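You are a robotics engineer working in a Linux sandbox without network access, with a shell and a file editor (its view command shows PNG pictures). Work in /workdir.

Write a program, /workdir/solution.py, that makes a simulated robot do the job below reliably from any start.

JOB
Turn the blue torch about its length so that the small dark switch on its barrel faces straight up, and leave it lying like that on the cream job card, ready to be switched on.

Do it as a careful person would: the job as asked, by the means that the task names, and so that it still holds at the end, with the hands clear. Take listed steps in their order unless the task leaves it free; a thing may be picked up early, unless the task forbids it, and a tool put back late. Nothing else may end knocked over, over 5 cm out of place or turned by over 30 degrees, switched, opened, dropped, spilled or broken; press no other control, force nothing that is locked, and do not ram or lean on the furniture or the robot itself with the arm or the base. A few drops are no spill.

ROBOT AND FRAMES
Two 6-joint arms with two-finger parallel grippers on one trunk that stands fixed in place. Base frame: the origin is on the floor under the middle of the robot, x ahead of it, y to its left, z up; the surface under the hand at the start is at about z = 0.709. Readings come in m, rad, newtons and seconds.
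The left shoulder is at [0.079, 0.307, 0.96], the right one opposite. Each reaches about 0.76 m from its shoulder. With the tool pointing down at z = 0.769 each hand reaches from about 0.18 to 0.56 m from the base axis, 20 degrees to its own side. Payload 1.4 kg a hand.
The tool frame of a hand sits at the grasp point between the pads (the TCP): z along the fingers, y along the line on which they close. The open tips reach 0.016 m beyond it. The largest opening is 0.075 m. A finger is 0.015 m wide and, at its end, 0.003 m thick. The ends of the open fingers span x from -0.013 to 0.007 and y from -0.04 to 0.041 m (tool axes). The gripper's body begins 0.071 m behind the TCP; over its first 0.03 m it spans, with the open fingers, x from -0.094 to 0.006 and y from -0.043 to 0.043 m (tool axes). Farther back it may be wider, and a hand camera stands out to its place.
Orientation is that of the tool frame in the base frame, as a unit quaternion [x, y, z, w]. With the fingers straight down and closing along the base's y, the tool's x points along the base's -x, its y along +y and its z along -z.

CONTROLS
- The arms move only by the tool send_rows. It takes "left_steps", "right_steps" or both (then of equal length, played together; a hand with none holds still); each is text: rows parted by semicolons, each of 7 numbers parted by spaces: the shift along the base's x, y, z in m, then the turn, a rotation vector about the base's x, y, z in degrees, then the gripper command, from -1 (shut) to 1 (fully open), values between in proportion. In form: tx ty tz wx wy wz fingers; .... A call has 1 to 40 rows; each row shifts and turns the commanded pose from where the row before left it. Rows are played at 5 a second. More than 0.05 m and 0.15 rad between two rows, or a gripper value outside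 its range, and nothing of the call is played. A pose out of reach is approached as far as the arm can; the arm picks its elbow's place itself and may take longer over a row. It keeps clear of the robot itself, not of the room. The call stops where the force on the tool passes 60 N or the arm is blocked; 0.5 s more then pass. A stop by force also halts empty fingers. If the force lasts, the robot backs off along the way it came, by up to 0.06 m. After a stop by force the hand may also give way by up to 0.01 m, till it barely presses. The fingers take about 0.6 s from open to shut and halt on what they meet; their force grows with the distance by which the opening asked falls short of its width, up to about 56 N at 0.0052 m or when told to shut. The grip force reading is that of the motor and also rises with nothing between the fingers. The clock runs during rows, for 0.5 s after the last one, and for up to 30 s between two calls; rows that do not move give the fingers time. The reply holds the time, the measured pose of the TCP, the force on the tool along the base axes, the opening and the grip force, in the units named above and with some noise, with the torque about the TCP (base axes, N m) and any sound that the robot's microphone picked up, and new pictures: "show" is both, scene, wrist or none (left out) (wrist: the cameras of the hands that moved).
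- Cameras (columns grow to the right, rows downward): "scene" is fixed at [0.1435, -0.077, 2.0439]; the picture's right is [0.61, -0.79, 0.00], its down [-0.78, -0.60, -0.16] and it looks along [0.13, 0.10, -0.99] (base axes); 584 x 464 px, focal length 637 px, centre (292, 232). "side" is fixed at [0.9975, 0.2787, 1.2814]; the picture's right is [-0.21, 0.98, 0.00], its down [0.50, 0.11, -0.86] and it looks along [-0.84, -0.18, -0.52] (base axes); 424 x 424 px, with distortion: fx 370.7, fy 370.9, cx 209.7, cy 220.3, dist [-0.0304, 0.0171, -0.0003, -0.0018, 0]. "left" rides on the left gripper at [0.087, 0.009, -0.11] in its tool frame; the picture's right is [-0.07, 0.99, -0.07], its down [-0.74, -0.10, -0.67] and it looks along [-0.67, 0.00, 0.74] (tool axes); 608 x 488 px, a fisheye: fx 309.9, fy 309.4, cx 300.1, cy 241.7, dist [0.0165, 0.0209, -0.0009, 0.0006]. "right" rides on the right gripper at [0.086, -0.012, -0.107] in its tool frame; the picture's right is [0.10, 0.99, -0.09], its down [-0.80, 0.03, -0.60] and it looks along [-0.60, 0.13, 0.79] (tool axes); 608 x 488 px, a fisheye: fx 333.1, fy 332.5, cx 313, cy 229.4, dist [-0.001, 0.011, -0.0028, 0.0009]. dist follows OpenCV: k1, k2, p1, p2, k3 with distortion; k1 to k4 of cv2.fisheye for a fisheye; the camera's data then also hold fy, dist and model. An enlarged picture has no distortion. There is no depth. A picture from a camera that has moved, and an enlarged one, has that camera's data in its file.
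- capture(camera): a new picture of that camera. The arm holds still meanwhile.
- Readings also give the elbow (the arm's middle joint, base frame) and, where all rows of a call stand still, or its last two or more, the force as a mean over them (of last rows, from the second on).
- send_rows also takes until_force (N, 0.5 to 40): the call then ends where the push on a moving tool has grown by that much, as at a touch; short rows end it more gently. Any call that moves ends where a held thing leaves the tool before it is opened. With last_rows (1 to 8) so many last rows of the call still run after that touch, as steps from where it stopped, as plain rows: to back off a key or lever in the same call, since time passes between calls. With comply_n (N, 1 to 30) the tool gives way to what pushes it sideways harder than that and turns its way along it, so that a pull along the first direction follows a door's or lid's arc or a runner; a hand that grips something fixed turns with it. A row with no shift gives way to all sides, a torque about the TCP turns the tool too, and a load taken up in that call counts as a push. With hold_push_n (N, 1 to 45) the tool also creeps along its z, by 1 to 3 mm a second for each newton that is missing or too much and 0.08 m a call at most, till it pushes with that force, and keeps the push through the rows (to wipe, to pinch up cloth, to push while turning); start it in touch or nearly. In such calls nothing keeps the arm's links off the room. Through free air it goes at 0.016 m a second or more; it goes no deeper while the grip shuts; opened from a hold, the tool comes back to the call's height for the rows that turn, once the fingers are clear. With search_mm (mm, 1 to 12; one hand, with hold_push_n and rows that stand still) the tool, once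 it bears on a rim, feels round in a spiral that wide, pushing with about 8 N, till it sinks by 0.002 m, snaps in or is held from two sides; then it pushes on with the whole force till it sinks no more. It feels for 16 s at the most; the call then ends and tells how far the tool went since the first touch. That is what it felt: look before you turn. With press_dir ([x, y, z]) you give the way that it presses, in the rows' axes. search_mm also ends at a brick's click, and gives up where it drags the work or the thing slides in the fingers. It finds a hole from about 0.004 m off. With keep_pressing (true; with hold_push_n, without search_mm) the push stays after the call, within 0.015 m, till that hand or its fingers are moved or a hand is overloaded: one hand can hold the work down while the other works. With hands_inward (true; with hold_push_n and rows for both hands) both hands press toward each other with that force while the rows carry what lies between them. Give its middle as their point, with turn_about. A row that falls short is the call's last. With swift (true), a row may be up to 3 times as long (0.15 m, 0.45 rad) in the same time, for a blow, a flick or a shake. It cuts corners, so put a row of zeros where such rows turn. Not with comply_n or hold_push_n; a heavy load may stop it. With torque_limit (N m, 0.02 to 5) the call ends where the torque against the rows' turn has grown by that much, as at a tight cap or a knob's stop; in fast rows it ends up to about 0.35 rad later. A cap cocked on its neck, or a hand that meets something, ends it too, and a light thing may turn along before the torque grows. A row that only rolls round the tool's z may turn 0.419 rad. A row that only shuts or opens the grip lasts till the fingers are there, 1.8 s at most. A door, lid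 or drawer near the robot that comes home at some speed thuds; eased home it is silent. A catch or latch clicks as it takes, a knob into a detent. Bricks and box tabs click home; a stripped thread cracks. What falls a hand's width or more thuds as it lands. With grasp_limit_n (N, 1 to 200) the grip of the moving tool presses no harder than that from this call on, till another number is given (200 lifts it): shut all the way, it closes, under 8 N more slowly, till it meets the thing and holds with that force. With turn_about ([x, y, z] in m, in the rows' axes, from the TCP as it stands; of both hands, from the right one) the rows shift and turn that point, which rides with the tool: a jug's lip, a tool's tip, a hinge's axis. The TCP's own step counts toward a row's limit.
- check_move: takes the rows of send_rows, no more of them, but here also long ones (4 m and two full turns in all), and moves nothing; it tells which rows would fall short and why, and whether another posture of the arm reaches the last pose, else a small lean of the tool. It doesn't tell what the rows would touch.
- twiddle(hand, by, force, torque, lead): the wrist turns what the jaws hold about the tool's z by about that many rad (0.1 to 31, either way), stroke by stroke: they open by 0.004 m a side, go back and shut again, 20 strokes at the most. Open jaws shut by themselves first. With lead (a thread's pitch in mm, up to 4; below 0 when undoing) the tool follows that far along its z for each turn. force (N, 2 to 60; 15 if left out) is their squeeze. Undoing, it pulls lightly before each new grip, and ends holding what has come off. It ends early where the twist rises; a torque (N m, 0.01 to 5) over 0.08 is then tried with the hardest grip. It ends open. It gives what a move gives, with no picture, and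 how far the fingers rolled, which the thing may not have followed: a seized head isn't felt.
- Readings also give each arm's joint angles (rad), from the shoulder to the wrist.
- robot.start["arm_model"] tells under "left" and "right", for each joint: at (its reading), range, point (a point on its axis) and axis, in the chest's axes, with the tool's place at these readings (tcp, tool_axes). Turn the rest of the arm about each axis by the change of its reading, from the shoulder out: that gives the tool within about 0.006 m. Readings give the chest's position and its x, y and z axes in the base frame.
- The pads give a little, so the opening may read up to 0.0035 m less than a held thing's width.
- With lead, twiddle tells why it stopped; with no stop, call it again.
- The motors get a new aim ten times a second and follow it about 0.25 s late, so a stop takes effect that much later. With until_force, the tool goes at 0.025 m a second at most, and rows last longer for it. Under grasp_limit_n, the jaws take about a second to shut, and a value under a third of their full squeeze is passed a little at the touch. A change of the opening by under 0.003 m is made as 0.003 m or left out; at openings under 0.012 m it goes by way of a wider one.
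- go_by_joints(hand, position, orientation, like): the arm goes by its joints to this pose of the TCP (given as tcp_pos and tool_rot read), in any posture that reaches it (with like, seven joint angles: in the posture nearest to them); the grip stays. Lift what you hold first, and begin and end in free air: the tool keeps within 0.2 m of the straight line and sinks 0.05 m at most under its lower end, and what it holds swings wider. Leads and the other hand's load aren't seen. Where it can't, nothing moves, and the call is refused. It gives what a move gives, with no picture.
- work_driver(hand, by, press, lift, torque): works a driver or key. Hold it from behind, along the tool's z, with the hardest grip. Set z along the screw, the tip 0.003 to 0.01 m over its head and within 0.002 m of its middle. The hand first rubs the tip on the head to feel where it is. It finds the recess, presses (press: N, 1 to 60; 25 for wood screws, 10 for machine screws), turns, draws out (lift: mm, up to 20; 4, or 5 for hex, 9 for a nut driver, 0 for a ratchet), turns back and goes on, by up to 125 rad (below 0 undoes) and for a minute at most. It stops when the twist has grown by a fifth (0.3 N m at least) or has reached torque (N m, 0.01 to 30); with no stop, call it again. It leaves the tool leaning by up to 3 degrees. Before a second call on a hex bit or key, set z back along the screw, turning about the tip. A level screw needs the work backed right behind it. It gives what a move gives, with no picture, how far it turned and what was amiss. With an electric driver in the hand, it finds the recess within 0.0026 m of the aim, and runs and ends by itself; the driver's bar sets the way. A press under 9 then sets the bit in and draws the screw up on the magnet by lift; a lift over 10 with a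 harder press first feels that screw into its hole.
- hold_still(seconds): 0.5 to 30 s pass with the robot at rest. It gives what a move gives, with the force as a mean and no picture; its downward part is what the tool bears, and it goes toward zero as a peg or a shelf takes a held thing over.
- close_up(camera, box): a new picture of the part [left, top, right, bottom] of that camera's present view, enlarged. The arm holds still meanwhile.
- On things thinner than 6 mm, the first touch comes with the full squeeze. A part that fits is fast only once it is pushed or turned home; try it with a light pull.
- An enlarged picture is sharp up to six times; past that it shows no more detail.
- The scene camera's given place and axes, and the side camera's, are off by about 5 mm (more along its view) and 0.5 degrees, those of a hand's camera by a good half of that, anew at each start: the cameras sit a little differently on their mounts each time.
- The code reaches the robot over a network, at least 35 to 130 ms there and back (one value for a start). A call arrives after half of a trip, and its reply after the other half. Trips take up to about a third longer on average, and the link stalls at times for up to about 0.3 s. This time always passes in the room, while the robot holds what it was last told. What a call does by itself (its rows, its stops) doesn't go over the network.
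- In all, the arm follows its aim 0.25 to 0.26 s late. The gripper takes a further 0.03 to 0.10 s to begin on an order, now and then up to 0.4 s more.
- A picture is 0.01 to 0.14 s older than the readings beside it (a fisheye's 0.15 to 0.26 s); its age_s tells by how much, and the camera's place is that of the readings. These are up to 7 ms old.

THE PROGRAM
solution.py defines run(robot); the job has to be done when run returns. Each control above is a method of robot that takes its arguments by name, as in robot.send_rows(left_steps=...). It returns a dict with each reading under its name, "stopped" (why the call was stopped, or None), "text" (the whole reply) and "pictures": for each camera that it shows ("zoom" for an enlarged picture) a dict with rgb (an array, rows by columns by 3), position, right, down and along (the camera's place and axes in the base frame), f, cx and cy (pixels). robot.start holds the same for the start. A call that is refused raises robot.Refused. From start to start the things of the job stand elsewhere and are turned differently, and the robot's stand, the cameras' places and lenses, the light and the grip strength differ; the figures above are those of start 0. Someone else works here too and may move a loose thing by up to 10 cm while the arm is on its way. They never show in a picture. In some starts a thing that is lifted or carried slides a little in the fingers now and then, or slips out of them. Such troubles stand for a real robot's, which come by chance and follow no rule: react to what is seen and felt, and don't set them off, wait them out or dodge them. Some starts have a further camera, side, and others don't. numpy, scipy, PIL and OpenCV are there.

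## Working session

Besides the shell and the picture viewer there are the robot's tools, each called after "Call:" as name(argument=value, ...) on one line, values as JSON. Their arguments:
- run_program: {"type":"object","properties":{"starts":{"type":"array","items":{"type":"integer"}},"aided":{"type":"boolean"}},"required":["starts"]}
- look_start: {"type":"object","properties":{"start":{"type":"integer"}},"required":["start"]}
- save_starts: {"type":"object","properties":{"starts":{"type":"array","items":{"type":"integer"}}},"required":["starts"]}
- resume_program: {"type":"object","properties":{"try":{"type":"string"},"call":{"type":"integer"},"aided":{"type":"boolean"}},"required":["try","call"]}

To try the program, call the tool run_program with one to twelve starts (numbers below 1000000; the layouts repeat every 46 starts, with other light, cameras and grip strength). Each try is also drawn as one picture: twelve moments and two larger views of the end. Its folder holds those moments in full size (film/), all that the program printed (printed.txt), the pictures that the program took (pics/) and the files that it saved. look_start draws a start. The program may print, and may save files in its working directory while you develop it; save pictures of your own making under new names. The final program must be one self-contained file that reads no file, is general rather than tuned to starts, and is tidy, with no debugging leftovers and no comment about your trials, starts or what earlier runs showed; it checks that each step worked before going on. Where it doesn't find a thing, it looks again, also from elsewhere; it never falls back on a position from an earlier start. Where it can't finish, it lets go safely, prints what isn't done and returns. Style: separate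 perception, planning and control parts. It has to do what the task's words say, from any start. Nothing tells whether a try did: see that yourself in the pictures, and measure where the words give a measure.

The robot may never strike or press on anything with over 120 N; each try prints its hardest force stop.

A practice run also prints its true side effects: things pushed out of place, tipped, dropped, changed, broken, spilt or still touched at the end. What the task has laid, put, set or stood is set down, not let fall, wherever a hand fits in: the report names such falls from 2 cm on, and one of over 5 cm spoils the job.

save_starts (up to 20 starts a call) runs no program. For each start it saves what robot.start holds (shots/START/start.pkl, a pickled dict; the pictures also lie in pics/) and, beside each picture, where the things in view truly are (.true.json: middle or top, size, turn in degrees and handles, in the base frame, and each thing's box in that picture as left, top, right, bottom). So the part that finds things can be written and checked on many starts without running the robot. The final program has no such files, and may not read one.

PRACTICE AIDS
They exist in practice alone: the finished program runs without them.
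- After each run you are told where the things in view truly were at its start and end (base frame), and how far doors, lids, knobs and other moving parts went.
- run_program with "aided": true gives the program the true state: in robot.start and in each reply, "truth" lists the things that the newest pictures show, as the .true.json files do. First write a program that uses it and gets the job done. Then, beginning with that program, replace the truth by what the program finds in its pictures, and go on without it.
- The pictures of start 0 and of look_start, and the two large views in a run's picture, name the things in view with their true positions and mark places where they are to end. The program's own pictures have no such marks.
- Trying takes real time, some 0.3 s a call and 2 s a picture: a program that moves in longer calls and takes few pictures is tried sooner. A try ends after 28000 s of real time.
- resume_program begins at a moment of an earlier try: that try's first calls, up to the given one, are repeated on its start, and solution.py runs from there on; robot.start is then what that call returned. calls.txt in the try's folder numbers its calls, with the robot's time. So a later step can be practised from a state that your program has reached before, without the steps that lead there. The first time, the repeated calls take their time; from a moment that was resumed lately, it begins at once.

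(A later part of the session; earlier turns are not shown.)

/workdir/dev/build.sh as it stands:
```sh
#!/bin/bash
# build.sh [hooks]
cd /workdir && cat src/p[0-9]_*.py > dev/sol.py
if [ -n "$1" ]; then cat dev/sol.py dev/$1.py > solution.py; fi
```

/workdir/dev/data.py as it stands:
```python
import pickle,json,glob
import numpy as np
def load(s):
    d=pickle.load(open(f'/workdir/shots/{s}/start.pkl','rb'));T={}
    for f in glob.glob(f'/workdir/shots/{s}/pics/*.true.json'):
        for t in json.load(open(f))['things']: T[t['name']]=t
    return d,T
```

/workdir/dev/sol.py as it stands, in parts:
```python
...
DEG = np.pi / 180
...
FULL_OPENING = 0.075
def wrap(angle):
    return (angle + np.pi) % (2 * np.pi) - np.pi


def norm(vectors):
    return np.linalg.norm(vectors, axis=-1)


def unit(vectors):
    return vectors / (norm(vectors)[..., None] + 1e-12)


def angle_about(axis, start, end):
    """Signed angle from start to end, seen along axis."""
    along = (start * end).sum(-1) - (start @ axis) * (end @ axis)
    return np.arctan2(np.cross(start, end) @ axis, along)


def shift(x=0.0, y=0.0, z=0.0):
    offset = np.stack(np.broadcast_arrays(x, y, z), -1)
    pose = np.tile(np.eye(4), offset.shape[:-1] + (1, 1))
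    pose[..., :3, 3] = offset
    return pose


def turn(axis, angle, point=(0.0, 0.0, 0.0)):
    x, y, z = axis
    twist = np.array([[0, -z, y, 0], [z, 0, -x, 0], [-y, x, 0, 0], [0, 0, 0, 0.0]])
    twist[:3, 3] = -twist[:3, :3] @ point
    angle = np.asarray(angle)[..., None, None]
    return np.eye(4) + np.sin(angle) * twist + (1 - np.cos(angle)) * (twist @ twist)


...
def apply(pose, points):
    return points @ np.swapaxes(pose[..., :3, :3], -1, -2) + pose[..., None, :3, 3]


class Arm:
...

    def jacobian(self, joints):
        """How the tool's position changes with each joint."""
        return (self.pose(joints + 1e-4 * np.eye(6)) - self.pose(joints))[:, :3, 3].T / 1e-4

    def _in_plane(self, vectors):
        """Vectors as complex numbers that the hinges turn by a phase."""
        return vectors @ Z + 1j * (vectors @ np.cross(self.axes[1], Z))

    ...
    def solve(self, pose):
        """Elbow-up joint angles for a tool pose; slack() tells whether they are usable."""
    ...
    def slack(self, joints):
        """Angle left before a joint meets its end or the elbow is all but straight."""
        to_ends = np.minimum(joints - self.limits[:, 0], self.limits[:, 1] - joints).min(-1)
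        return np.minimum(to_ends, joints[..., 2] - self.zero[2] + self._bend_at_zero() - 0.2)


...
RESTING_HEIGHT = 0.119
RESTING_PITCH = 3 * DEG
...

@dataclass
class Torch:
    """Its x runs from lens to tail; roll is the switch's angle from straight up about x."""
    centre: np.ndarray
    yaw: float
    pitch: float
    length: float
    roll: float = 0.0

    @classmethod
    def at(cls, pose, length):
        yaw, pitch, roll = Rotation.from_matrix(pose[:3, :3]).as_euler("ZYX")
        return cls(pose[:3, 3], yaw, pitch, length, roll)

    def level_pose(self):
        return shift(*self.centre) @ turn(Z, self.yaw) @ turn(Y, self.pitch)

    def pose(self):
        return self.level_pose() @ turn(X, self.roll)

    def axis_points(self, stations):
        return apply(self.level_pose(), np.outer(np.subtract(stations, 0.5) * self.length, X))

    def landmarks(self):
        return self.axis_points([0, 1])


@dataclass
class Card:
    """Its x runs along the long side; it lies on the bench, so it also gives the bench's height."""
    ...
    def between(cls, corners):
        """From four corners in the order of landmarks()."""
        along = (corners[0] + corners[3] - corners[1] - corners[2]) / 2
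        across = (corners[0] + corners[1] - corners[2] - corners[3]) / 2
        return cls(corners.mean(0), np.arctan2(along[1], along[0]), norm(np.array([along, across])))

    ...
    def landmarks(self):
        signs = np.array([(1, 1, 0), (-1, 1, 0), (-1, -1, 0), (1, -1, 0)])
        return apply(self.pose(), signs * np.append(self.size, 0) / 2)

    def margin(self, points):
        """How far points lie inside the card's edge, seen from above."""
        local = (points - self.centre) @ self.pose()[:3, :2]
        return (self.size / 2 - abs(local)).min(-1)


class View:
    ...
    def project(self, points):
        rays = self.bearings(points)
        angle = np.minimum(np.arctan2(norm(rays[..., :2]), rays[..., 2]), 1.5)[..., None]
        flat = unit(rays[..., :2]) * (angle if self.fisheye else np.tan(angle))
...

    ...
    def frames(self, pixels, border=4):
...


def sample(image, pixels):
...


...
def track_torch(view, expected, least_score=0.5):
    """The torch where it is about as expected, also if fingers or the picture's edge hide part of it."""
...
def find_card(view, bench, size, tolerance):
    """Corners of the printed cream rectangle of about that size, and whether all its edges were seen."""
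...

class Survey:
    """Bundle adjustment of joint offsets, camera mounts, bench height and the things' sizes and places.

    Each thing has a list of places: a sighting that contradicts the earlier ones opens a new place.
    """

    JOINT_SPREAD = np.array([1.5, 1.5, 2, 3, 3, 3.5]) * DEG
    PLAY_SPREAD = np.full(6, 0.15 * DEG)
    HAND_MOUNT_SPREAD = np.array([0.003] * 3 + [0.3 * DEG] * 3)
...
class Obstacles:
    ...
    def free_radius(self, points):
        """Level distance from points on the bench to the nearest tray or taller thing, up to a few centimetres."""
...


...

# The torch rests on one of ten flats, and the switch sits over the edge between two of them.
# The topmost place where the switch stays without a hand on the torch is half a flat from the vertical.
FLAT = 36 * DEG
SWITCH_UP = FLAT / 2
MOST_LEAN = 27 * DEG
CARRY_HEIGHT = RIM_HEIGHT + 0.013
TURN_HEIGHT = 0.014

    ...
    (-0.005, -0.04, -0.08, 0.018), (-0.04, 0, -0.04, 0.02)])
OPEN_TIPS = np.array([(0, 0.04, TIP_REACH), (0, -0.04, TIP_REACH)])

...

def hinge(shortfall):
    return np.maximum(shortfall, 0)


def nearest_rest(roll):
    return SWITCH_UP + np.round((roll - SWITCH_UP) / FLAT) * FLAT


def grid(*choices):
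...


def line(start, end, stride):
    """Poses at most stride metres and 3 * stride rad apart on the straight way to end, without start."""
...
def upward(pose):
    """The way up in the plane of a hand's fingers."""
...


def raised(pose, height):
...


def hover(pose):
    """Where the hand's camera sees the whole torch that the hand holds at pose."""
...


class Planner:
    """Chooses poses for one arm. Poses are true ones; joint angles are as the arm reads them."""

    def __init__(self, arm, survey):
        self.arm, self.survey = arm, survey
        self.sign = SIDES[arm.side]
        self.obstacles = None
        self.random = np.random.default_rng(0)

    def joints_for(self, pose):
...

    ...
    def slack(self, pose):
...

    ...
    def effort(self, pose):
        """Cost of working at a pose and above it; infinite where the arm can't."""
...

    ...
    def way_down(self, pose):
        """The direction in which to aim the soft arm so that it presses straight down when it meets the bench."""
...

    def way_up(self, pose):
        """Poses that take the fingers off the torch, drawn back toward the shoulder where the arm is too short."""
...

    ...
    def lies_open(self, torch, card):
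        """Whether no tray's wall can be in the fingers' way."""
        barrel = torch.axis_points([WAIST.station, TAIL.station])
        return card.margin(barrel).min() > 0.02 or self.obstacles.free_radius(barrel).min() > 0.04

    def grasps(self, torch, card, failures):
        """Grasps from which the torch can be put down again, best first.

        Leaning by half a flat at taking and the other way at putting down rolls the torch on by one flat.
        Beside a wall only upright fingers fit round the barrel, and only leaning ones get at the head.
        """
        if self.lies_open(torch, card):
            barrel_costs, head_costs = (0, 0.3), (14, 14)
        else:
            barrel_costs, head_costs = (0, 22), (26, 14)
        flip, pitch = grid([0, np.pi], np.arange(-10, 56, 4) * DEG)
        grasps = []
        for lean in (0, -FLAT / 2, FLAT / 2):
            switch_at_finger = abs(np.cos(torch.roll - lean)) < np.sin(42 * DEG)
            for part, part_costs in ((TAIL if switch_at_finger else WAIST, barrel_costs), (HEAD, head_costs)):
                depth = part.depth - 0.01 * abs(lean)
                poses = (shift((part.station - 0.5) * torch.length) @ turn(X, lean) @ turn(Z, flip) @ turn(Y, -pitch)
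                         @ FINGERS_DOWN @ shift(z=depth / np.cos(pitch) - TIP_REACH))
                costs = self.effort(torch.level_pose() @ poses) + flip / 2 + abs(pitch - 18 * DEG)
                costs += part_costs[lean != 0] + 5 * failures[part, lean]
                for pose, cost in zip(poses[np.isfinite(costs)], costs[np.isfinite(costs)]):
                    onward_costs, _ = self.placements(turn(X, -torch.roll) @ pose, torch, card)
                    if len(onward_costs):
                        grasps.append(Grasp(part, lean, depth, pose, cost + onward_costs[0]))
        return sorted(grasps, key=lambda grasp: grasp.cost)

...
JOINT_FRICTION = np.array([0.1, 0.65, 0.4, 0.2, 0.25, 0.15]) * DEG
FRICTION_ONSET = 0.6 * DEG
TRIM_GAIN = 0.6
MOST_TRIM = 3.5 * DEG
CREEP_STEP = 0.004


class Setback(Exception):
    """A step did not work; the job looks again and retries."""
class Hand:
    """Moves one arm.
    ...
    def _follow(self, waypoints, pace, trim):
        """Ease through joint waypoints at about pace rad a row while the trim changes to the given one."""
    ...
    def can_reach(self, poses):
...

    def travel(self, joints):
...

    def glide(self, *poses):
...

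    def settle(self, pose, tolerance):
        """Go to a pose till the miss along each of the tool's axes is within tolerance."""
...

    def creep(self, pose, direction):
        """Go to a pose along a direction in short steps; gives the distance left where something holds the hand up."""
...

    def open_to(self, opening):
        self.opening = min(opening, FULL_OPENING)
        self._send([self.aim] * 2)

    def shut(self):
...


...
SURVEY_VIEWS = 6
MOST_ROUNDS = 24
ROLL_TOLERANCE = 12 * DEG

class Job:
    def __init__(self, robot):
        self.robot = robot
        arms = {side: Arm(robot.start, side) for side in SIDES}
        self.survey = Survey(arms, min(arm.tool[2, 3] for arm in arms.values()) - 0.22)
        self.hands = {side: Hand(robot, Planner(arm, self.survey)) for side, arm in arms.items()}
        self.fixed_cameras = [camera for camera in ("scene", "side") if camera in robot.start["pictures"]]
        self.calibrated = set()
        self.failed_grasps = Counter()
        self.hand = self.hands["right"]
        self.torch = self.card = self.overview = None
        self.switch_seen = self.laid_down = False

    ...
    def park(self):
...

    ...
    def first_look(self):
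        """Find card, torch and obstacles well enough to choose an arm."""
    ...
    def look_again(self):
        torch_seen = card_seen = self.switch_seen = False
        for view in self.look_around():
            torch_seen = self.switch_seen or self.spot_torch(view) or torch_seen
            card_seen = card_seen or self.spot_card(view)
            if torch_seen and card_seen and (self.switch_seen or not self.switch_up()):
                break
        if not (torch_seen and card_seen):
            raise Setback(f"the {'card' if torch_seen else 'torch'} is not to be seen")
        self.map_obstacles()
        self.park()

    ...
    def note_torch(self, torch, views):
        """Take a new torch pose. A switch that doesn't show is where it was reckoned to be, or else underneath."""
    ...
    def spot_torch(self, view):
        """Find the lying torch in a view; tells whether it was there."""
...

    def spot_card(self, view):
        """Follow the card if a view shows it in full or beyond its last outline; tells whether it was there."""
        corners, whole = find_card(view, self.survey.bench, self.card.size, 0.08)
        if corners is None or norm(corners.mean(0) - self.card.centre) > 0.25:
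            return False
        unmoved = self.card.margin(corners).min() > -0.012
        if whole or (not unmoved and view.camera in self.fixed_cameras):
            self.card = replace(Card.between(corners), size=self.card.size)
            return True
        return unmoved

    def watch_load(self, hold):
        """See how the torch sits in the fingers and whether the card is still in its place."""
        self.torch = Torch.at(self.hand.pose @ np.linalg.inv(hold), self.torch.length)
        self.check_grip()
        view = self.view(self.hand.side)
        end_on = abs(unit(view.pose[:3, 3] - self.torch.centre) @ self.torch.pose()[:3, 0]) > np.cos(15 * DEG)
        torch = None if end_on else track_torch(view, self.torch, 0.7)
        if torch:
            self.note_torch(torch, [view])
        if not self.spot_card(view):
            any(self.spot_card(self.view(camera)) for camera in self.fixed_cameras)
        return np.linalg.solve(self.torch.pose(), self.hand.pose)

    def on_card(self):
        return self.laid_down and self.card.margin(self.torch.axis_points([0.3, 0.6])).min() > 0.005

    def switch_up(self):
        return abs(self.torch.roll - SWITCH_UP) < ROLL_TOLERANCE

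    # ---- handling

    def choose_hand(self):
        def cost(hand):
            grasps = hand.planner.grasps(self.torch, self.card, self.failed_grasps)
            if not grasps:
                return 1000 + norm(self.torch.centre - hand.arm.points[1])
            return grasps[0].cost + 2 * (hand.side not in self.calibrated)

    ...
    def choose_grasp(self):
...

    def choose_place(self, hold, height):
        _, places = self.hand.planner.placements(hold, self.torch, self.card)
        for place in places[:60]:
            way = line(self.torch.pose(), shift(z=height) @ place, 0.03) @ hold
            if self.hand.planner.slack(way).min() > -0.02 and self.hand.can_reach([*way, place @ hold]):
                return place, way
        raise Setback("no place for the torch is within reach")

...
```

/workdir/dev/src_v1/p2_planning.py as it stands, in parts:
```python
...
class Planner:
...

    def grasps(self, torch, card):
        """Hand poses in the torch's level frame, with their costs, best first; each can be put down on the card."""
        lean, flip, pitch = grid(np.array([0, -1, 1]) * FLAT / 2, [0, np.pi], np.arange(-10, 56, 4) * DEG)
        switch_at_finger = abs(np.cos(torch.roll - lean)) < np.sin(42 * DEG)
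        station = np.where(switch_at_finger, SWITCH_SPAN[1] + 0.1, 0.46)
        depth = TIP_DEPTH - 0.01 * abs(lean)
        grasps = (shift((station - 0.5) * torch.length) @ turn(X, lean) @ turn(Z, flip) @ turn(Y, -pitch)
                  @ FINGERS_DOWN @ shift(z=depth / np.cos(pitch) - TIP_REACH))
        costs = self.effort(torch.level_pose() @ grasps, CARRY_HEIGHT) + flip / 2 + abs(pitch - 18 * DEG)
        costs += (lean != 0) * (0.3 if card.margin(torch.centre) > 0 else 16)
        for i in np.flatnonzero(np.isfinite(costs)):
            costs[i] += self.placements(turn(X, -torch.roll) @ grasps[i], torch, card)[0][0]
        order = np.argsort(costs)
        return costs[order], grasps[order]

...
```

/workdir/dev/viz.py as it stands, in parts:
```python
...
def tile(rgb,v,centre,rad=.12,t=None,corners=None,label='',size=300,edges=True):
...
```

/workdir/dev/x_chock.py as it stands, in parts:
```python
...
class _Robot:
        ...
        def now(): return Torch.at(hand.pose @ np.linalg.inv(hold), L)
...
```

```bash
cd /workdir/runs; for r in 020_start2 020_start7; do echo $r; grep -E '^TT|Trace|Error|Trying' $r/printed.txt | sed 's/np.float64//g; s/[()]//g; s/  */ /g; s/^TT //' | cut -c1-150 | uniq -c | sed 's/^ *1 //'; done
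```

```text
020_start2
0 s+1 m0 phi 33 th 0.7 1.3 1.3 cam 4.5 up 0.2 Fz 4 0 0 z 0.1 0.1 d 3.5 3.5 card 0 jump 3.2 true 1 -> [17, 18]
1 s+1 m1 phi 33 th 1.2 1.6 1.9 cam 1.9 up 0.9 Fz 2 2 0 z -0.1 0.5 d 5.0 4.1 card 7 jump 0.1 true 1 -> [3, 3, 3]
2 s+1 m2 phi 33 th 1.1 1.8 1.9 cam 1.9 up 0.0 Fz 4 2 -2 z 0.1 0.7 d 5.0 4.8 card 7 jump -0.1 true 2 -> [17, 18]
3 s-1 m0 phi 33 th 2.5 3.2 3.2 cam 4.3 up -0.4 Fz 3 1 1 z 0.3 0.3 d 3.6 3.6 card 7 jump 0.8 true 4 -> [18, 18]
4 s-1 m1 phi 33 th 1.6 2.8 3.0 cam 3.9 up 0.1 Fz 4 -1 -1 z 0.4 0.4 d 3.1 2.0 card 5 jump -0.0 true 3 -> [17, 18]
5 s-1 m2 phi 25 th 1.0 2.3 2.3 cam 2.4 up -0.1 Fz 4 0 -1 z 0.4 0.3 d 4.9 4.5 card 6 jump -0.4 true 2 -> [-12, -18]
6 s+1 m0 phi 25 th 0.5 1.3 1.3 cam 1.2 up 0.7 Fz 3 2 2 z -0.9 -0.9 d 3.4 3.4 card 5 jump 1.0 true 1 -> [1, 1, 1]
7 s+1 m1 phi 33 th 1.0 2.4 2.4 cam 5.1 up 0.3 Fz 6 3 -0 z -0.5 0.4 d 4.8 3.8 card 8 jump -0.1 true 4 -> [5, 18, 18]
8 s+1 m2 phi 25 th 1.3 2.4 2.6 cam -8.8 up -0.0 Fz 4 2 -1 z -0.4 0.5 d 4.8 3.7 card 6 jump -0.1 true 2 -> [-12, -18]
9 s-1 m0 phi 25 th 1.1 2.3 2.3 cam 2.9 up -0.3 Fz 4 -0 -0 z 0.3 0.3 d 3.5 3.5 card 2 jump 0.9 true 2 -> [18, 18]
10 s-1 m1 phi 18 th 0.9 2.0 2.2 cam 2.8 up 0.1 Fz 4 -1 -1 z 0.4 0.5 d 3.6 2.2 card 7 jump 0.4 true 2 -> [-10, -10, -18]
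11 s-1 m2 phi 18 th 1.3 3.2 3.3 cam 3.7 up 0.0 Fz 4 0 -1 z 0.1 0.5 d 3.8 3.2 card 5 jump -0.7 true 3 -> [1, 1, 1]
12 s+1 m0 phi 18 th 0.2 0.8 0.8 cam -10.6 up 1.0 Fz 3 1 1 z -0.1 -0.1 d 4.1 4.1 card 4 jump 1.5 true -3 -> [-12, -18]
13 s+1 m1 phi 33 th 1.1 1.9 2.1 cam 2.2 up 0.5 Fz 6 3 1 z -0.6 -0.2 d 3.2 2.8 card 5 jump 0.4 true 2 -> [15, 18]
14 s+1 m2 phi 18 th 0.6 0.9 0.9 cam 0.2 up 0.8 Fz 4 2 1 z 0.4 1.1 d 3.3 3.8 card 2 jump 0.2 true 1 -> [15, 18]
15 s-1 m0 phi 33 th 1.2 3.4 3.4 cam 3.8 up -0.1 Fz 5 1 1 z 1.0 1.0 d 3.7 3.7 card 4 jump 5.0 true 3 -> [18, 18]
16 s-1 m1 phi 33 th 0.8 2.2 2.4 cam 2.7 up 0.3 Fz 5 -0 -1 z 0.0 0.6 d 4.5 2.5 card 7 jump 0.4 true 2 -> [-3, -12, -18]
17 s-1 m2 phi 18 th 0.3 1.4 1.5 cam 2.5 up 0.3 Fz 2 -1 -0 z -0.0 -0.1 d 4.2 2.9 card 5 jump 0.4 true 2 -> [17, 18]
18 s+1 m0 phi 25 th 0.9 2.2 2.2 cam nan up -0.3 Fz 5 2 2 z -0.1 -0.1 d 4.2 4.2 card 5 jump 1.2 true 2 -> [18, 18]
19 s+1 m1 phi 33 th 1.3 2.3 2.6 cam 1.5 up 0.7 Fz 4 2 1 z -0.4 -0.1 d 3.1 2.0 card 5 jump -0.3 true 2 -> [-12, -18]
20 s+1 m2 phi 18 th 0.9 1.8 1.9 cam 1.2 up 1.0 Fz 5 4 1 z -0.5 0.4 d 5.5 4.8 card 7 jump 0.4 true 2 -> [3, 3, 3]
21 s-1 m0 phi 25 th 1.7 2.5 2.5 cam 3.9 up 0.7 Fz 5 0 0 z 0.3 0.3 d 4.1 4.1 card 1 jump 1.0 true 3 -> [17, 18]
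22 s-1 m1 phi 33 th 1.6 2.7 2.8 cam 3.9 up 0.1 Fz 5 1 1 z 0.8 0.8 d 3.7 2.6 card 3 jump 0.0 true 3 -> [16, 18]
23 s-1 m2 phi 18 th 0.1 0.7 0.7 cam 1.6 up 0.9 Fz 1 1 1 z 0.4 0.6 d 3.1 2.5 card 2 jump 1.1 true 1 -> [17, 18]
24 s+1 m0 phi 33 th 1.5 2.6 2.6 cam -2.7 up 0.6 Fz 7 4 4 z 0.0 0.0 d 3.2 3.2 card 7 jump 1.6 true 3 -> [18, 18]
25 s+1 m1 phi 33 th 0.1 0.7 1.1 cam -0.1 up 0.2 Fz 5 3 2 z -0.1 0.4 d 5.1 4.4 card 6 jump -0.4 true 0 -> [-14, -18]
26 s+1 m2 phi 33 th 0.5 1.8 2.0 cam 2.3 up 0.6 Fz 6 3 1 z -0.6 0.0 d 3.3 2.9 card 6 jump -0.0 true 2 -> [2, 2, 2]
27 s-1 m0 phi 33 th 0.2 0.8 0.8 cam 2.3 up -0.3 Fz 1 -2 -2 z 0.9 0.9 d 4.7 4.7 card 5 jump 0.4 true 2 -> [16, 18]
28 s-1 m1 phi 25 th 1.6 2.3 2.2 cam 2.7 up -0.3 Fz 2 -3 -0 z 0.8 0.7 d 3.2 2.5 card 2 jump 1.1 true 2 -> [18, 18]
29 s-1 m2 phi 25 th 0.2 1.2 1.2 cam 1.2 up 0.2 Fz 2 -1 -1 z 0.9 0.8 d 3.6 3.1 card 3 jump -0.1 true 0 -> [-13, -18]
30 s+1 m0 phi 25 th 1.6 2.1 2.1 cam -7.1 up 0.9 Fz 6 4 4 z 0.4 0.4 d 4.3 4.3 card 6 jump 0.7 true 2 -> [15, 15]
31 s+1 m1 phi 33 th 1.2 1.9 2.3 cam -2.6 up 0.3 Fz 5 4 2 z -0.2 0.3 d 3.9 3.1 card 6 jump -0.1 true -2 -> [-14, -18]
32 s+1 m2 phi 18 th 1.1 3.3 3.5 cam -4.8 up 0.8 Fz 6 5 -0 z -0.6 0.1 d 3.1 2.0 card 6 jump 0.4 true 3 -> [18, 18]
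33 s-1 m0 phi 25 th 1.9 3.2 3.2 cam 4.9 up -0.1 Fz 4 0 0 z 0.5 0.5 d 4.1 4.1 card 6 jump 1.8 true 4 -> [18, 18]
34 s-1 m1 phi 18 th 1.4 2.5 2.6 cam 3.0 up -0.1 Fz 4 0 -0 z 0.4 0.5 d 3.9 3.2 card 5 jump 0.9 true 2 -> [17, 18]
35 s-1 m2 phi 25 th 1.5 2.4 2.6 cam 3.6 up -0.1 Fz 4 0 1 z 0.7 0.8 d 5.1 4.4 card 3 jump 0.3 true 3 -> [16, 18]
020_start7
0 s+1 m0 phi 18 th 0.8 1.8 1.8 cam 2.0 up 0.3 Fz 4 4 4 z -0.2 -0.2 d 4.4 4.4 card 0 jump 1.8 true 2 -> [3, 3, 3]
1 s+1 m1 phi 33 th 0.5 2.3 2.5 cam 5.9 up 0.7 Fz 7 6 0 z -0.3 0.4 d 4.1 2.6 card 1 jump -0.2 true 5 -> [18, 18]
2 s+1 m2 phi 25 th 0.3 1.2 1.4 cam 1.5 up 1.4 Fz 7 6 -0 z 0.1 0.9 d 3.1 2.9 card 6 jump 0.0 true 1 -> [2, 2, 2]
3 s-1 m0 phi 25 th 1.4 2.1 2.1 cam 1.1 up -0.3 Fz 3 -1 -1 z 0.1 0.1 d 3.8 3.8 card 0 jump 0.5 true 0 -> [18, 18]
4 s-1 m1 phi 18 th 0.7 2.6 2.8 cam 3.4 up 0.0 Fz 4 -1 -1 z 0.6 0.6 d 4.0 2.7 card 5 jump -0.4 true 2 -> [-13, -18]
5 s-1 m2 phi 33 th 0.9 2.5 2.6 cam 3.0 up 0.1 Fz 4 0 -2 z 0.5 0.9 d 3.7 2.4 card 7 jump 0.1 true 2 -> [18, 18]
6 s+1 m0 phi 25 th 2.0 2.7 2.7 cam 4.7 up 0.5 Fz 5 6 6 z -0.0 -0.0 d 3.7 3.7 card 8 jump 1.6 true 3 -> [18, 18]
7 s+1 m1 phi 25 th 1.2 2.8 3.1 cam 3.1 up 0.4 Fz 5 6 2 z -0.0 0.6 d 3.3 2.5 card 3 jump 0.2 true 3 -> [3, 3, 3]
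8 s+1 m2 phi 25 th 0.5 1.0 1.2 cam 6.2 up 0.2 Fz 6 4 1 z -0.2 0.5 d 3.0 1.9 card 0 jump -0.1 true 4 -> [18, 18]
9 s-1 m0 phi 25 th 1.1 2.1 2.1 cam 2.5 up 0.1 Fz 3 0 0 z 0.1 0.1 d 3.1 3.1 card 0 jump 0.8 true 2 -> [18, 18]
10 s-1 m1 phi 33 th 0.9 2.2 2.4 cam 3.4 up 0.3 Fz 6 -0 -1 z 0.2 0.2 d 3.5 2.3 card 4 jump -0.1 true 2 -> [3, 3, 3]
11 s-1 m2 phi 18 th -0.3 0.3 0.3 cam 4.2 up -0.0 Fz 2 -2 -1 z 0.3 0.3 d 4.0 3.7 card 3 jump -0.2 true 3 -> [-15, -18]
12 s+1 m0 phi 25 th 0.7 1.3 1.3 cam 1.7 up 0.2 Fz 1 2 2 z 0.2 0.2 d 3.2 3.2 card 6 jump 0.4 true 2 -> [-11, -11, -18]
13 s+1 m1 phi 25 th 0.7 1.7 1.7 cam 2.4 up -0.0 Fz 4 4 -1 z -0.2 0.1 d 4.3 3.3 card 7 jump 0.4 true 2 -> [2, 2, 2]
14 s+1 m2 phi 25 th 1.9 2.6 2.6 cam 4.9 up 0.8 Fz 4 3 -0 z 0.3 1.0 d 3.3 3.2 card 0 jump 0.1 true 4 -> [18, 18]
15 s-1 m0 phi 25 th 2.2 3.5 3.5 cam 4.4 up 0.3 Fz 4 0 0 z 0.1 0.1 d 3.8 3.8 card 0 jump 1.0 true 4 -> [18, 18]
16 s-1 m1 phi 25 th 0.6 1.9 1.9 cam 2.7 up -0.0 Fz 4 0 -1 z 0.5 0.2 d 3.3 2.4 card 4 jump 0.8 true 2 -> [18, 18]
17 s-1 m2 phi 25 th 0.4 1.1 1.2 cam 1.1 up 0.1 Fz 1 -1 -2 z 0.1 0.3 d 4.1 3.0 card 4 jump -0.3 true 0 -> [-16, -18]
18 s+1 m0 phi 25 th 0.6 1.1 1.1 cam 1.6 up 0.2 Fz 5 4 4 z 0.3 0.3 d 5.0 5.0 card 8 jump 1.4 true 1 -> [-10, -11, -18]
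19 s+1 m1 phi 25 th 1.6 2.8 2.9 cam 3.6 up -0.1 Fz 5 4 0 z -0.4 0.3 d 4.1 2.7 card 0 jump -0.0 true 3 -> [18, 18]
20 s+1 m2 phi 25 th 0.4 0.5 0.7 cam 0.7 up 1.1 Fz 4 4 1 z 0.1 0.8 d 3.4 3.1 card 0 jump 0.3 true 0 -> [17, 18]
21 s-1 m0 phi 18 th 0.7 1.5 1.5 cam 2.0 up 0.4 Fz 3 -1 -1 z 0.3 0.3 d 4.5 4.5 card 0 jump 0.9 true 1 -> [18, 18]
22 s-1 m1 phi 18 th 0.6 1.4 1.5 cam 1.3 up 0.2 Fz 1 -0 -2 z 0.8 0.6 d 3.3 2.7 card 4 jump -0.6 true 1 -> [-17, -18]
23 s-1 m2 phi 18 th 1.8 3.0 3.0 cam 3.5 up 1.0 Fz 5 -1 0 z -0.2 0.2 d 3.2 1.7 card 5 jump 0.1 true 3 -> [18, 18]
24 s+1 m0 phi 33 th 0.1 1.5 1.5 cam 2.1 up 0.6 Fz 4 3 3 z -0.1 -0.1 d 3.1 3.1 card 6 jump 2.4 true 2 -> [2, 2, 2]
25 s+1 m1 phi 33 th 1.6 2.3 2.5 cam 4.5 up -0.0 Fz 5 4 -1 z -0.2 0.4 d 4.4 3.3 card 1 jump 0.9 true 4 -> [18, 18]
26 s+1 m2 phi 33 th 1.0 1.1 1.4 cam 1.5 up 0.9 Fz 3 3 -2 z -0.2 0.6 d 4.0 3.3 card -0 jump 0.2 true 2 -> [18, 18]
27 s-1 m0 phi 25 th 1.8 3.2 3.2 cam 3.7 up -0.4 Fz 4 -0 -0 z 0.1 0.1 d 5.5 5.5 card 0 jump 0.9 true 3 -> [18, 18]
28 s-1 m1 phi 18 th -0.2 0.7 0.8 cam 0.8 up 0.2 Fz 4 -1 -1 z 0.6 0.6 d 4.5 3.9 card 6 jump -0.9 true 0 -> [-18, -18]
29 s-1 m2 phi 18 th 2.4 4.0 4.0 cam 4.2 up 0.1 Fz 5 0 1 z 0.4 0.3 d 3.9 2.2 card 6 jump 0.4 true 4 -> [18, 18]
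30 s+1 m0 phi 25 th 1.2 2.0 2.0 cam 3.4 up 0.3 Fz 5 5 5 z -0.1 -0.1 d 4.1 4.1 card 8 jump 1.7 true 2 -> [18, 18]
31 s+1 m1 phi 33 th 0.3 0.5 0.6 cam 1.1 up 1.6 Fz 3 4 2 z 0.1 0.7 d 4.0 3.8 card 0 jump 0.0 true 1 -> [3, 3, 3]
32 s+1 m2 phi 25 th 1.3 1.4 1.4 cam 5.1 up 1.1 Fz 4 4 -0 z 0.2 1.0 d 3.3 3.4 card 0 jump -0.1 true 4 -> [18, 18]
33 s-1 m0 phi 25 th 1.8 2.7 2.7 cam 3.6 up 0.1 Fz 2 -3 -3 z -0.0 -0.0 d 4.7 4.7 card 0 jump 1.1 true 3 -> [18, 18]
34 s-1 m1 phi 18 th 1.5 2.5 2.2 cam 2.8 up -0.1 Fz 4 0 0 z 0.6 1.1 d 5.0 5.3 card 6 jump 0.3 true 2 -> [18, 18]
35 s-1 m2 phi 33 th 0.8 2.1 1.9 cam 2.1 up -0.1 Fz 3 1 -2 z 0.3 0.8 d 3.9 3.6 card 4 jump 0.3 true 2 -> [18, 18]
```

```bash
cd /workdir; cp -r src dev/src_v3; python - <<'E'
def sub(f,a,b):
    s=open(f).read(); assert s.count(a)==1,(f,a,s.count(a)); open(f,'w').write(s.replace(a,b))
def cut(f,a,z,b):
    s=open(f).read(); i=s.index(a); j=s.index(z,i) if z else len(s); open(f,'w').write(s[:i]+b+s[j:])
P0,P1,P2,P3,P4=[f'src/{n}.py' for n in('p0_geometry','p1_perception','p2_planning','p3_control','p4_job')]
cut(P0,'    def jacobian','    def _in_plane','''    def jacobian(self, joints, point=(0.0, 0.0, 0.0)):
        """How a point, given in the tool frame, moves with each joint."""
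        return apply(self.pose(joints + 1e-4 * np.eye(6)) - self.pose(joints), np.array([point]))[:, 0].T / 1e-4

''')
sub(P1,'''class Survey:''','''def track_card(view, expected):
    """The card where it lies within a centimetre of the expected place, from whichever of its edges show."""
    corners = expected.landmarks()
    sides = np.roll(corners, -1, axis=0) - corners
    points = np.concatenate(corners + np.linspace(0.08, 0.92, 40)[:, None, None] * sides)
    outward = np.tile(unit(np.cross(sides, Z)), (40, 1))
    steps = np.arange(-0.015, 0.015, 0.0004)
    pixels = view.project(points[:, None] + steps[:, None] * outward[:, None])
    brightest_beyond = np.maximum.accumulate(sample(view.light, pixels)[:, ::-1], axis=1)[:, ::-1]
    fall = brightest_beyond[:, :-4] - brightest_beyond[:, 4:]
    clear = (view.frames(pixels) & (sample(view.tint, pixels) < 0.14)).all(1)
    clear &= fall.max(1) > 0.3 * brightest_beyond[:, 0]
    gaps = steps[2:-2][fall.argmax(1)][clear]
    rays = points - view.pose[:3, 3]
    levers = np.column_stack([outward[:, :2], -(outward * rays).sum(1) / rays[:, 2],
                              np.cross(points - expected.centre, outward)[:, 2]])[clear]
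    move = np.zeros(4)
    for scale in (0.01, 0.003, 0.0007):
        move = least_squares(lambda move: np.append(levers @ move - gaps, move * [0.2, 0.2, 0.7, 0.01]), move,
                             loss="cauchy", f_scale=scale, x_scale=[1, 1, 1, 20], gtol=1e-12).x
    if (abs(levers @ move - gaps) < 0.001).sum() < 30:
        return None
    return replace(expected, centre=expected.centre + [*move[:2], 0], yaw=expected.yaw + move[3])


class Survey:''')
cut(P2,'# The torch rests on one','MOST_LEAN','''# The torch rests on one of ten flats, and the switch sits over the edge between two of them. With the switch
# straight up the torch stands on an edge, and it stays there only if it is chocked: its heel, the lowest point of
# the head, stands on the bench hard by the card, and the head leans a little on the card's edge.
FLAT = 36 * DEG
BEST_REST = -FLAT / 2
HEEL = np.array([-0.26, 0, -0.132])
CHOCK_LEAN = 2 * DEG
CHOCK_TAIL_LIFT = 1 * DEG
CHOCK_CROSSINGS = np.array([20, 27, 34]) * DEG
CHOCK_RUN_UP = 0.014
MOST_CHOCKS = 24
MOST_CARD_DRIFT = np.array([0.03, 18 * DEG])
''')
sub(P2,'TURN_HEIGHT = 0.014','TURN_HEIGHT = 0.02')
cut(P2,'''@dataclass
class Grasp:''','def hinge','''@dataclass
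class Placement:
    """pose is the torch's. A chocked torch crosses one of the card's four edges; any other lies on a flat."""
    pose: np.ndarray
    cost: float
    edge: int | None = None


@dataclass
class Grasp:
    """pose is the hand's, in the torch's level frame; onward is the best placement that the grasp allows."""
    part: Part
    lean: float
    depth: float
    pose: np.ndarray
    cost: float
    onward: Placement


class History:
    """What has been tried so far, and how far that has pushed the card (x, y, yaw)."""

    def __init__(self):
        self.failed_grasps, self.chocks = Counter(), Counter()
        self.card_drift = np.zeros(3)
        self.laid_down = False


''')
sub(P2,'return SWITCH_UP + np.round((roll - SWITCH_UP) / FLAT) * FLAT','return BEST_REST + np.round((roll - BEST_REST) / FLAT) * FLAT')
sub(P2,'''    def __init__(self, arm, survey):
        self.arm, self.survey = arm, survey''','''    def __init__(self, arm, survey, history):
        self.arm, self.survey, self.history = arm, survey, history''')
sub(P2,'def grasps(self, torch, card, failures):','def grasps(self, torch, card):')
sub(P2,'5 * failures[part, lean]','5 * self.history.failed_grasps[part, lean]')
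sub(P2,'card.margin(barrel).min() > 0.02 or','card.margin(barrel).min() > 0 or')
cut(P2,'                    onward_costs, _ =',None,'''                    for onward in self.placements(turn(X, -torch.roll) @ pose, torch, card, 1):
                        grasps.append(Grasp(part, lean, depth, pose, cost + onward.cost, onward))
        return sorted(grasps, key=lambda grasp: grasp.cost)

    def placements(self, hold, torch, card, count):
        """So many of the best ways to put the torch down. hold is the hand's pose in the torch's frame."""
        upright = -angle_about(X, Z, -hold[:3, 2])
        options = [self._rests(upright, torch, card)]
        if abs(upright) < FLAT / 3 and self.history.laid_down and self.history.chocks.total() < MOST_CHOCKS:
            options.append(self._chocks(torch, card))
        poses, costs, edges = map(np.concatenate, zip(*options))
        swing = abs(angle_about(Z, torch.pose()[:3, 0], poses[:, :3, 0]))
        costs += np.where(swing < 100 * DEG, 0.3 * swing, np.inf) + 25 * norm((poses[:, :3, 3] - card.centre)[:, :2])
        costs += self.effort(poses @ hold)
        costs += 300 * hinge(0.025 - self.obstacles.free_radius(apply(poses, SPINE * torch.length))).sum(-1)
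        return [Placement(poses[i], costs[i], edges[i]) for i in np.argsort(costs)[:count] if np.isfinite(costs[i])]

    @staticmethod
    def _rests(upright, torch, card):
        """Poses on a flat: on the card or, for the other arm to go on from, between the arms."""
        rests = nearest_rest(upright) + FLAT * np.array([-1, 0, 1])
        along, aside = grid(np.array([-0.22, -0.15, -0.09, -0.04, 0.05]) * torch.length, [0, -0.02, 0.02])
        roll, swing = grid(rests[abs(rests - upright) < MOST_LEAN], np.arange(-90, 91, 10) * DEG)
        heading = turn(Z, torch.yaw + swing)
        on_card = shift(*card.centre) @ heading @ shift(along, aside)[:, None]
        between_arms = shift(*grid([0.35, 0.5], [-0.08, -0.02]), card.centre[2])[:, None] @ heading
        poses = (np.concatenate([on_card, between_arms]) @ shift(z=RESTING_HEIGHT * torch.length)
                 @ turn(Y, RESTING_PITCH) @ turn(X, roll))
        overhang = hinge(0.012 - card.margin(apply(poses, SPINE * torch.length)))
        costs = 20 + np.minimum(overhang @ [10, 150, 900, 100], 40) + 12 * abs(wrap(roll - BEST_REST)) / FLAT
        return poses.reshape(-1, 4, 4), costs.ravel(), np.full(costs.size, None)

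    def _chocks(self, torch, card):
        """Poses with the switch up, the heel at an edge of the card and the barrel over the card."""
        edge, way, crossing, along = grid(range(4), [-1, 1], CHOCK_CROSSINGS, [-0.025, -0.012, 0, 0.012])
        heel = HEEL * torch.length
        across = -card.size[edge % 2] / 2 - heel[0] * np.sin(crossing)
        poses = (card.pose() @ turn(Z, edge * np.pi / 2) @ shift(across, way * along, RESTING_HEIGHT * torch.length)
                 @ turn(Z, way * (np.pi / 2 - crossing)) @ turn(Y, RESTING_PITCH)
                 @ turn(Y, -CHOCK_TAIL_LIFT, heel) @ turn(X, way * CHOCK_LEAN, heel))
        from_corner = card.size[1 - edge % 2] / 2 - abs(along + heel[0] * np.cos(crossing))
        drift = self.history.card_drift
        drifted = np.column_stack([card.inward(edge)[:, :2] @ drift[:2], way * drift[2]]) / MOST_CARD_DRIFT
        costs = drifted @ [3, 2] + 0.3 * np.array([self.history.chocks[self.arm.side, index] for index in edge])
        costs += 100 * abs(across)
        return poses, np.where((from_corner > 0.01) & (drifted.max(1) < 1), costs, np.inf), edge


''')
sub(P2,'''OPEN_TIPS =''','''SPINE = np.outer(np.array([0.08, 0.24, 0.5, 0.97]) - 0.5, X)
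OPEN_TIPS =''')
sub(P1,'''    def margin(self, points):''','''    def inward(self, edge):
        """The direction onto the card across one of its edges, numbered 0 to 3."""
        return turn(Z, self.yaw + edge * np.pi / 2)[..., :3, 0]

    def margin(self, points):''')
sub(P3,'FRICTION_ONSET =','JOINT_STIFFNESS = np.array([80, 80, 80, 10, 10, 10])\nFRICTION_ONSET =')
sub(P3,'CREEP_STEP = 0.004\n','CREEP_STEP = 0.004\nDRAG_STEP = 0.0015\nDRAG_FORCE = 3\n')
sub(P3,'''    def open_to(''','''    def drag(self, start, end, point):
        """Press a point of the load, given in the tool frame, on the bench and slide it along."""
        way = unit((end - start)[:3, 3])
        trim = self.trim + DRAG_FORCE * (0.3 * way - Z) @ self.arm.jacobian(self.goal, point) / JOINT_STIFFNESS
        for pose in [start, *line(start, end, DRAG_STEP)]:
            self._follow([self.planner.joints_for(pose)], 0.04, trim)
            lag = apply(pose - self.pose, point[None])[0]
            if (end - pose)[:3, 3] @ way + lag @ way < 0:
                break
            error = self.planner.joints_for(shift(z=-lag[2]) @ pose) - self.joints
            trim = np.clip(trim + TRIM_GAIN * error, -2 * MOST_TRIM, 2 * MOST_TRIM)

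    def relax(self):
        """Stop pressing on whatever the hand touches."""
        self.goal, self.heading = self.joints, np.zeros(6)
        self._follow([self.goal], 0.04, np.zeros(6))

    def open_to(''')
cut(P4,'MOST_ROUNDS','class Job','''MOST_ROUNDS = MOST_CHOCKS + 20
ROLL_TOLERANCE = FLAT / 4
SETTLING_TIME = 20


''')
sub(P4,'''        self.hands = {side: Hand(robot, Planner(arm, self.survey)) for''','''        self.history = History()
        self.hands = {side: Hand(robot, Planner(arm, self.survey, self.history)) for''')
sub(P4,'        self.failed_grasps = Counter()\n','')
sub(P4,'self.switch_seen = self.laid_down = False','self.switch_seen = False')
cut(P4,'    def spot_card','    # ---- handling','''    def spot_card(self, view):
        """Find the card in a view; tells whether it was there. Small shifts count as the robot's own doing."""
        corners, whole = find_card(view, self.survey.bench, self.card.size, 0.08)
        found = corners is not None and norm(corners.mean(0) - self.card.centre) < 0.25
        found = found and (whole or view.camera in self.fixed_cameras)
        if found and self.card.margin(corners).min() < -0.012:
            self.card = replace(Card.between(corners), size=self.card.size)
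        elif view.camera in self.calibrated and (card := track_card(view, self.card)):
            self.history.card_drift += [*(card.centre - self.card.centre)[:2], card.yaw - self.card.yaw]
            self.card, found = card, True
        return found

    def watch_load(self, hold):
        """Look whether the torch has slid in the fingers or the card has moved; gives the hold as it is now."""
        self.torch = reckoned = Torch.at(self.hand.pose @ np.linalg.inv(hold), self.torch.length)
        self.check_grip()
        view = self.view(self.hand.side)
        end_on = abs(unit(view.pose[:3, 3] - reckoned.centre) @ reckoned.pose()[:3, 0]) > np.cos(15 * DEG)
        if not end_on and (torch := track_torch(view, reckoned, 0.7)):
            self.note_torch(torch, [view])
        if not self.spot_card(view):
            any(self.spot_card(self.view(camera)) for camera in self.fixed_cameras)
        return hold if self.torch.is_near(reckoned, 0.007) else np.linalg.solve(self.torch.pose(), self.hand.pose)

    def on_card(self):
        return self.history.laid_down and self.card.margin(self.torch.axis_points([0.45, 0.7])).min() > 0

    def switch_up(self):
        return abs(self.torch.roll) < ROLL_TOLERANCE

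    def at_best_rest(self):
        centred = self.on_card() and self.card.margin(self.torch.axis_points([0.3])).min() > 0.015
        return centred and abs(self.torch.roll - BEST_REST) < ROLL_TOLERANCE

''')
sub(P1,'''    def landmarks(self):
        return self.axis_points([0, 1])
''','''    def landmarks(self):
        return self.axis_points([0, 1])

    def is_near(self, other, distance):
        return norm(self.landmarks() - other.landmarks()).max() < distance and abs(wrap(self.roll - other.roll)) < 0.25
''')
s=open(P4).read()
s=s.replace(', self.card, self.failed_grasps)',', self.card)').replace('SWITCH_UP','BEST_REST')
open(P4,'w').write(s)
cut(P4,'    def choose_place',None,'''    def choose_placement(self, hold, height):
        for placement in self.hand.planner.placements(hold, self.torch, self.card, 60):
            way = line(self.torch.pose(), shift(z=height) @ placement.pose, 0.03) @ hold
            if self.hand.planner.slack(way).min() > -0.02 and self.hand.can_reach([*way, placement.pose @ hold]):
                return placement, way
        raise Setback("no place for the torch is within reach")

    def hover_over_torch(self):
        """Gives a grasp once the hand, from just above it, sees the torch lie as the grasp assumes."""
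        for _ in range(4):
            grasp, expected = self.choose_grasp(), self.torch
            self.hand.travel(self.hand.planner.joints_for(hover(expected.level_pose() @ grasp.pose)))
            if not self.spot_torch(self.view(self.hand.side)):
                break
            if self.torch.is_near(expected, 0.012):
                return grasp
        raise Setback("the torch is no longer where it was")

    def pick(self):
        """Gives the hand's pose in the frame of the torch that it now holds."""
        hand, grasp, failures = self.hand, self.hover_over_torch(), self.history.failed_grasps
        kind, diameter = (grasp.part, grasp.lean), 2 * grasp.part.radius * self.torch.length
        roomy = hand.planner.lies_open(self.torch, self.card) and failures[kind] % 2 == 0
        hand.open_to(diameter + (0.012 if roomy else 0.003))
        clear = grasp.depth + diameter / 2
        hand.settle(raised(self.torch.level_pose() @ grasp.pose, clear + 0.012), (0.004, 0.002, 0.004))
        expected = self.torch
        if not self.spot_torch(self.view(hand.side)) or norm(self.torch.centre - expected.centre) > 0.01:
            raise Setback("the torch is not under the fingers")

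        aside = 0.0025 * (0, 1, -1)[failures[kind] % 3]
        pose = self.torch.level_pose() @ grasp.pose @ shift(y=aside)
        failures[kind] += 1
        hand.settle(raised(pose, clear + 0.002), (0.004, 0.0008, 0.004))
        if grasp.depth - hand.creep(pose, -upward(pose)) < grasp.part.least_depth:
            raise Setback("the fingers did not get down round the torch")
        hand.shut()
        if not 0.85 < hand.width / diameter < 1.05:
            self.unclasp()
            raise Setback("the fingers did not close on the torch")
        failures[kind] -= 1
        if self.on_card():
            self.torch = replace(self.torch, pitch=RESTING_PITCH, roll=nearest_rest(self.torch.roll))
        return np.linalg.solve(self.torch.pose(), hand.pose)

    def holding(self):
        return self.hand.opening == 0 and self.hand.width > 0.1 * self.torch.length

    def check_grip(self):
        if not self.holding():
            raise Setback("the torch has left the fingers")

    def carry(self, hold):
        """Bring the torch over its placement; gives the placement and the hold."""
        hand = self.hand
        height = TURN_HEIGHT if self.on_card() else CARRY_HEIGHT
        level = self.survey.bench + RESTING_HEIGHT * self.torch.length + height
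        hand.settle(shift(z=np.clip(level - self.torch.centre[2], 0.01, height)) @ hand.pose, 0.003)
        hold = self.watch_load(hold)
        for _ in range(4):
            placement, way = self.choose_placement(hold, height)
            card, carried = self.card, hold
            for pose in way:
                hand.glide(pose)
                self.check_grip()
            hold = self.watch_load(hold)
            if norm(self.card.landmarks() - card.landmarks()).max() < 0.008 and abs(hold - carried).max() < 0.1:
                return replace(placement, pose=self.card.pose() @ np.linalg.solve(card.pose(), placement.pose)), hold
        return placement, hold

    def lay(self, placement, hold):
        above = shift(z=0.007) @ placement.pose @ hold
        down = self.hand.planner.way_down(above)
        if self.hand.creep(above, -Z) < 0.002 and self.hand.creep(shift(*0.04 * down) @ above, down) < 0.002:
            raise Setback("the torch did not come down on the card")

    def chock(self, placement, hold, level):
        """Stand the torch's heel on the bench beside the card and slide it up against the card's edge."""
        self.history.chocks[self.hand.side, placement.edge] += 1
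        end = shift(z=level - self.survey.bench) @ placement.pose @ hold
        start = shift(*-CHOCK_RUN_UP * self.card.inward(placement.edge)) @ end
        self.hand.glide(shift(z=TURN_HEIGHT) @ start)
        self.hand.creep(shift(z=0.001) @ start, -Z)
        self.hand.drag(start, end, apply(np.linalg.inv(hold), HEEL[None] * self.torch.length)[0])

    def put_down(self, hold):
        level = self.torch.centre[2] - RESTING_HEIGHT * self.torch.length
        placement, hold = self.carry(hold)
        if placement.edge is None:
            self.lay(placement, hold)
        else:
            self.chock(placement, hold, min(level, self.survey.bench + 0.008))
        self.torch = Torch.at(self.hand.pose @ np.linalg.inv(hold), self.torch.length)
        self.history.laid_down = True
        self.unclasp()
        self.withdraw()
        view = self.view(self.hand.side)
        self.spot_card(view)
        if not self.spot_torch(view):
            raise Setback("the torch did not stay where it was put")

    def unclasp(self):
        self.hand.relax()
        self.hand.open_to(self.hand.width + 0.022)

    def withdraw(self):
        """Set down what the hand still holds, and lift it clear with open fingers."""
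        hand = self.hand
        if self.holding():
            hand.creep(shift(z=self.survey.bench - hand.pose[2, 3]) @ hand.pose, -Z)
            self.unclasp()
        if hand.opening < FULL_OPENING:
            hand.glide(*hand.planner.way_up(hand.pose))
            hand.open_to(FULL_OPENING)

    def do(self):
        """Gives None when the job is seen to be done, else what is missing."""
        in_view = False
        for _ in range(MOST_ROUNDS):
            try:
                if not self.torch:
                    self.first_look()
                elif not in_view:
                    self.withdraw()
                    if self.switch_up():
                        self.robot.hold_still(seconds=SETTLING_TIME)
                    self.look_again()
                    if self.on_card() and self.switch_seen and self.switch_up():
                        return None
                self.choose_hand()
                if self.at_best_rest() and self.choose_grasp().onward.edge is None:
                    break
                self.put_down(self.pick())
                in_view = self.on_card() and not self.switch_up()
            except (Setback, self.robot.Refused) as setback:
                print(f"Trying again: {setback}.")
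                in_view = False
        with suppress(Setback, self.robot.Refused):
            self.withdraw()
            self.park()
        return "the switch does not face straight up" if self.on_card() else "the torch is not lying on the card"


def run(robot):
    problem = Job(robot).do()
    print(f"Not done: {problem}." if problem else "The torch lies on the card with its switch straight up.")
''')
E
cd dev; ./build.sh; cat t_plan.py; python -V; grep -n "Python\|python3" ../runs/019_start4/printed.txt | head -3
```

```text
import sys,time
from sol import *
from data import load
O=[]
for s in range(36):
    d,T=load(s);t=T['torch'];c=T['job card']
    arms={h:Arm(d,h) for h in SIDES};sv=Survey(arms,c['centre'][2]);L=t['size'][0]/1.012
    card=Card(np.array(c['centre']),c['yaw']*DEG,np.array(c['size'][:2]))
    to=Torch(np.array(t['centre'])-[0,0,.002],(t['yaw']+180)*DEG,3*DEG,L,(18-t['tilt'])*DEG)
    t0=time.time();ob=Obstacles(View('scene',d['pictures']['scene']),card,to);line_=f'{s:2d}'
    H=(ob.field==0).sum(2)-1;im=cv2.applyColorMap(np.uint8(np.sqrt(H/27)*255),cv2.COLORMAP_VIRIDIS);im=cv2.resize(im,None,fx=2,fy=2,interpolation=0)
    px=lambda P:np.int32((P-ob.corner)[:,1::-1]/ob.CELL*2)
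    cv2.polylines(im,[px(card.landmarks())],True,(255,255,255));cv2.polylines(im,[px(to.landmarks())],True,(255,255,255),2)
    B=[]
    for h in SIDES:
        P=Planner(arms[h],sv);P.obstacles=ob;gs=P.grasps(to,card,Counter())
        if gs:B.append((gs[0].cost,h,P,gs[0]))
    if not B: print(s,'none');continue
    _,h,P,G_=min(B);g=G_.pose;hold=turn(X,-to.roll)@g;pc,ps=P.placements(hold,to,card);e=Torch.at(ps[0],L);G=to.level_pose()@g;H_=ps[0]@hold
    cv2.polylines(im,[px(e.landmarks())],True,(0,0,255) if h=='right' else (0,255,0),1)
    a,b=P.lookouts()[0],P.joints_for(hover(G));R=P.route(a,b);fa=P.free_air(P.pose_at(R)).min();f0=P.free_air(P.pose_at(np.linspace(a,b,25))).min()
    line_+=f" {h[0]} {G_.cost:4.1f} @{G_.part.station:.2f} p{np.arcsin(g[0,2])/DEG:3.0f}{'f' if g[0,0]>0 else ' '} l{G_.lean/DEG:3.0f} sw{wrap(e.yaw-to.yaw)/DEG:3.0f} m{np.round(card.margin(e.axis_points([.24,.97])).min()*1e3):3.0f} o{norm((e.centre-card.centre)[:2])*1e3:2.0f} sl{P.slack(G):.2f} {P.slack(H_):.2f} cl{P.clearance(G)*1e3:3.0f}{P.clearance(H_)*1e3:3.0f} {'open' if P.lies_open(to,card) else ''} air {f0*1e3:.0f} {fa*1e3:.0f} t{time.time()-t0:.0f}"
    print(line_);im=im[::-1,::-1].copy();cv2.putText(im,str(s),(3,14),0,.5,(255,255,255));O.append(im)
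cv2.imwrite('c.png',np.vstack([np.hstack(O[i:i+6]) for i in range(0,36,6)]))
Python 3.13.15
```

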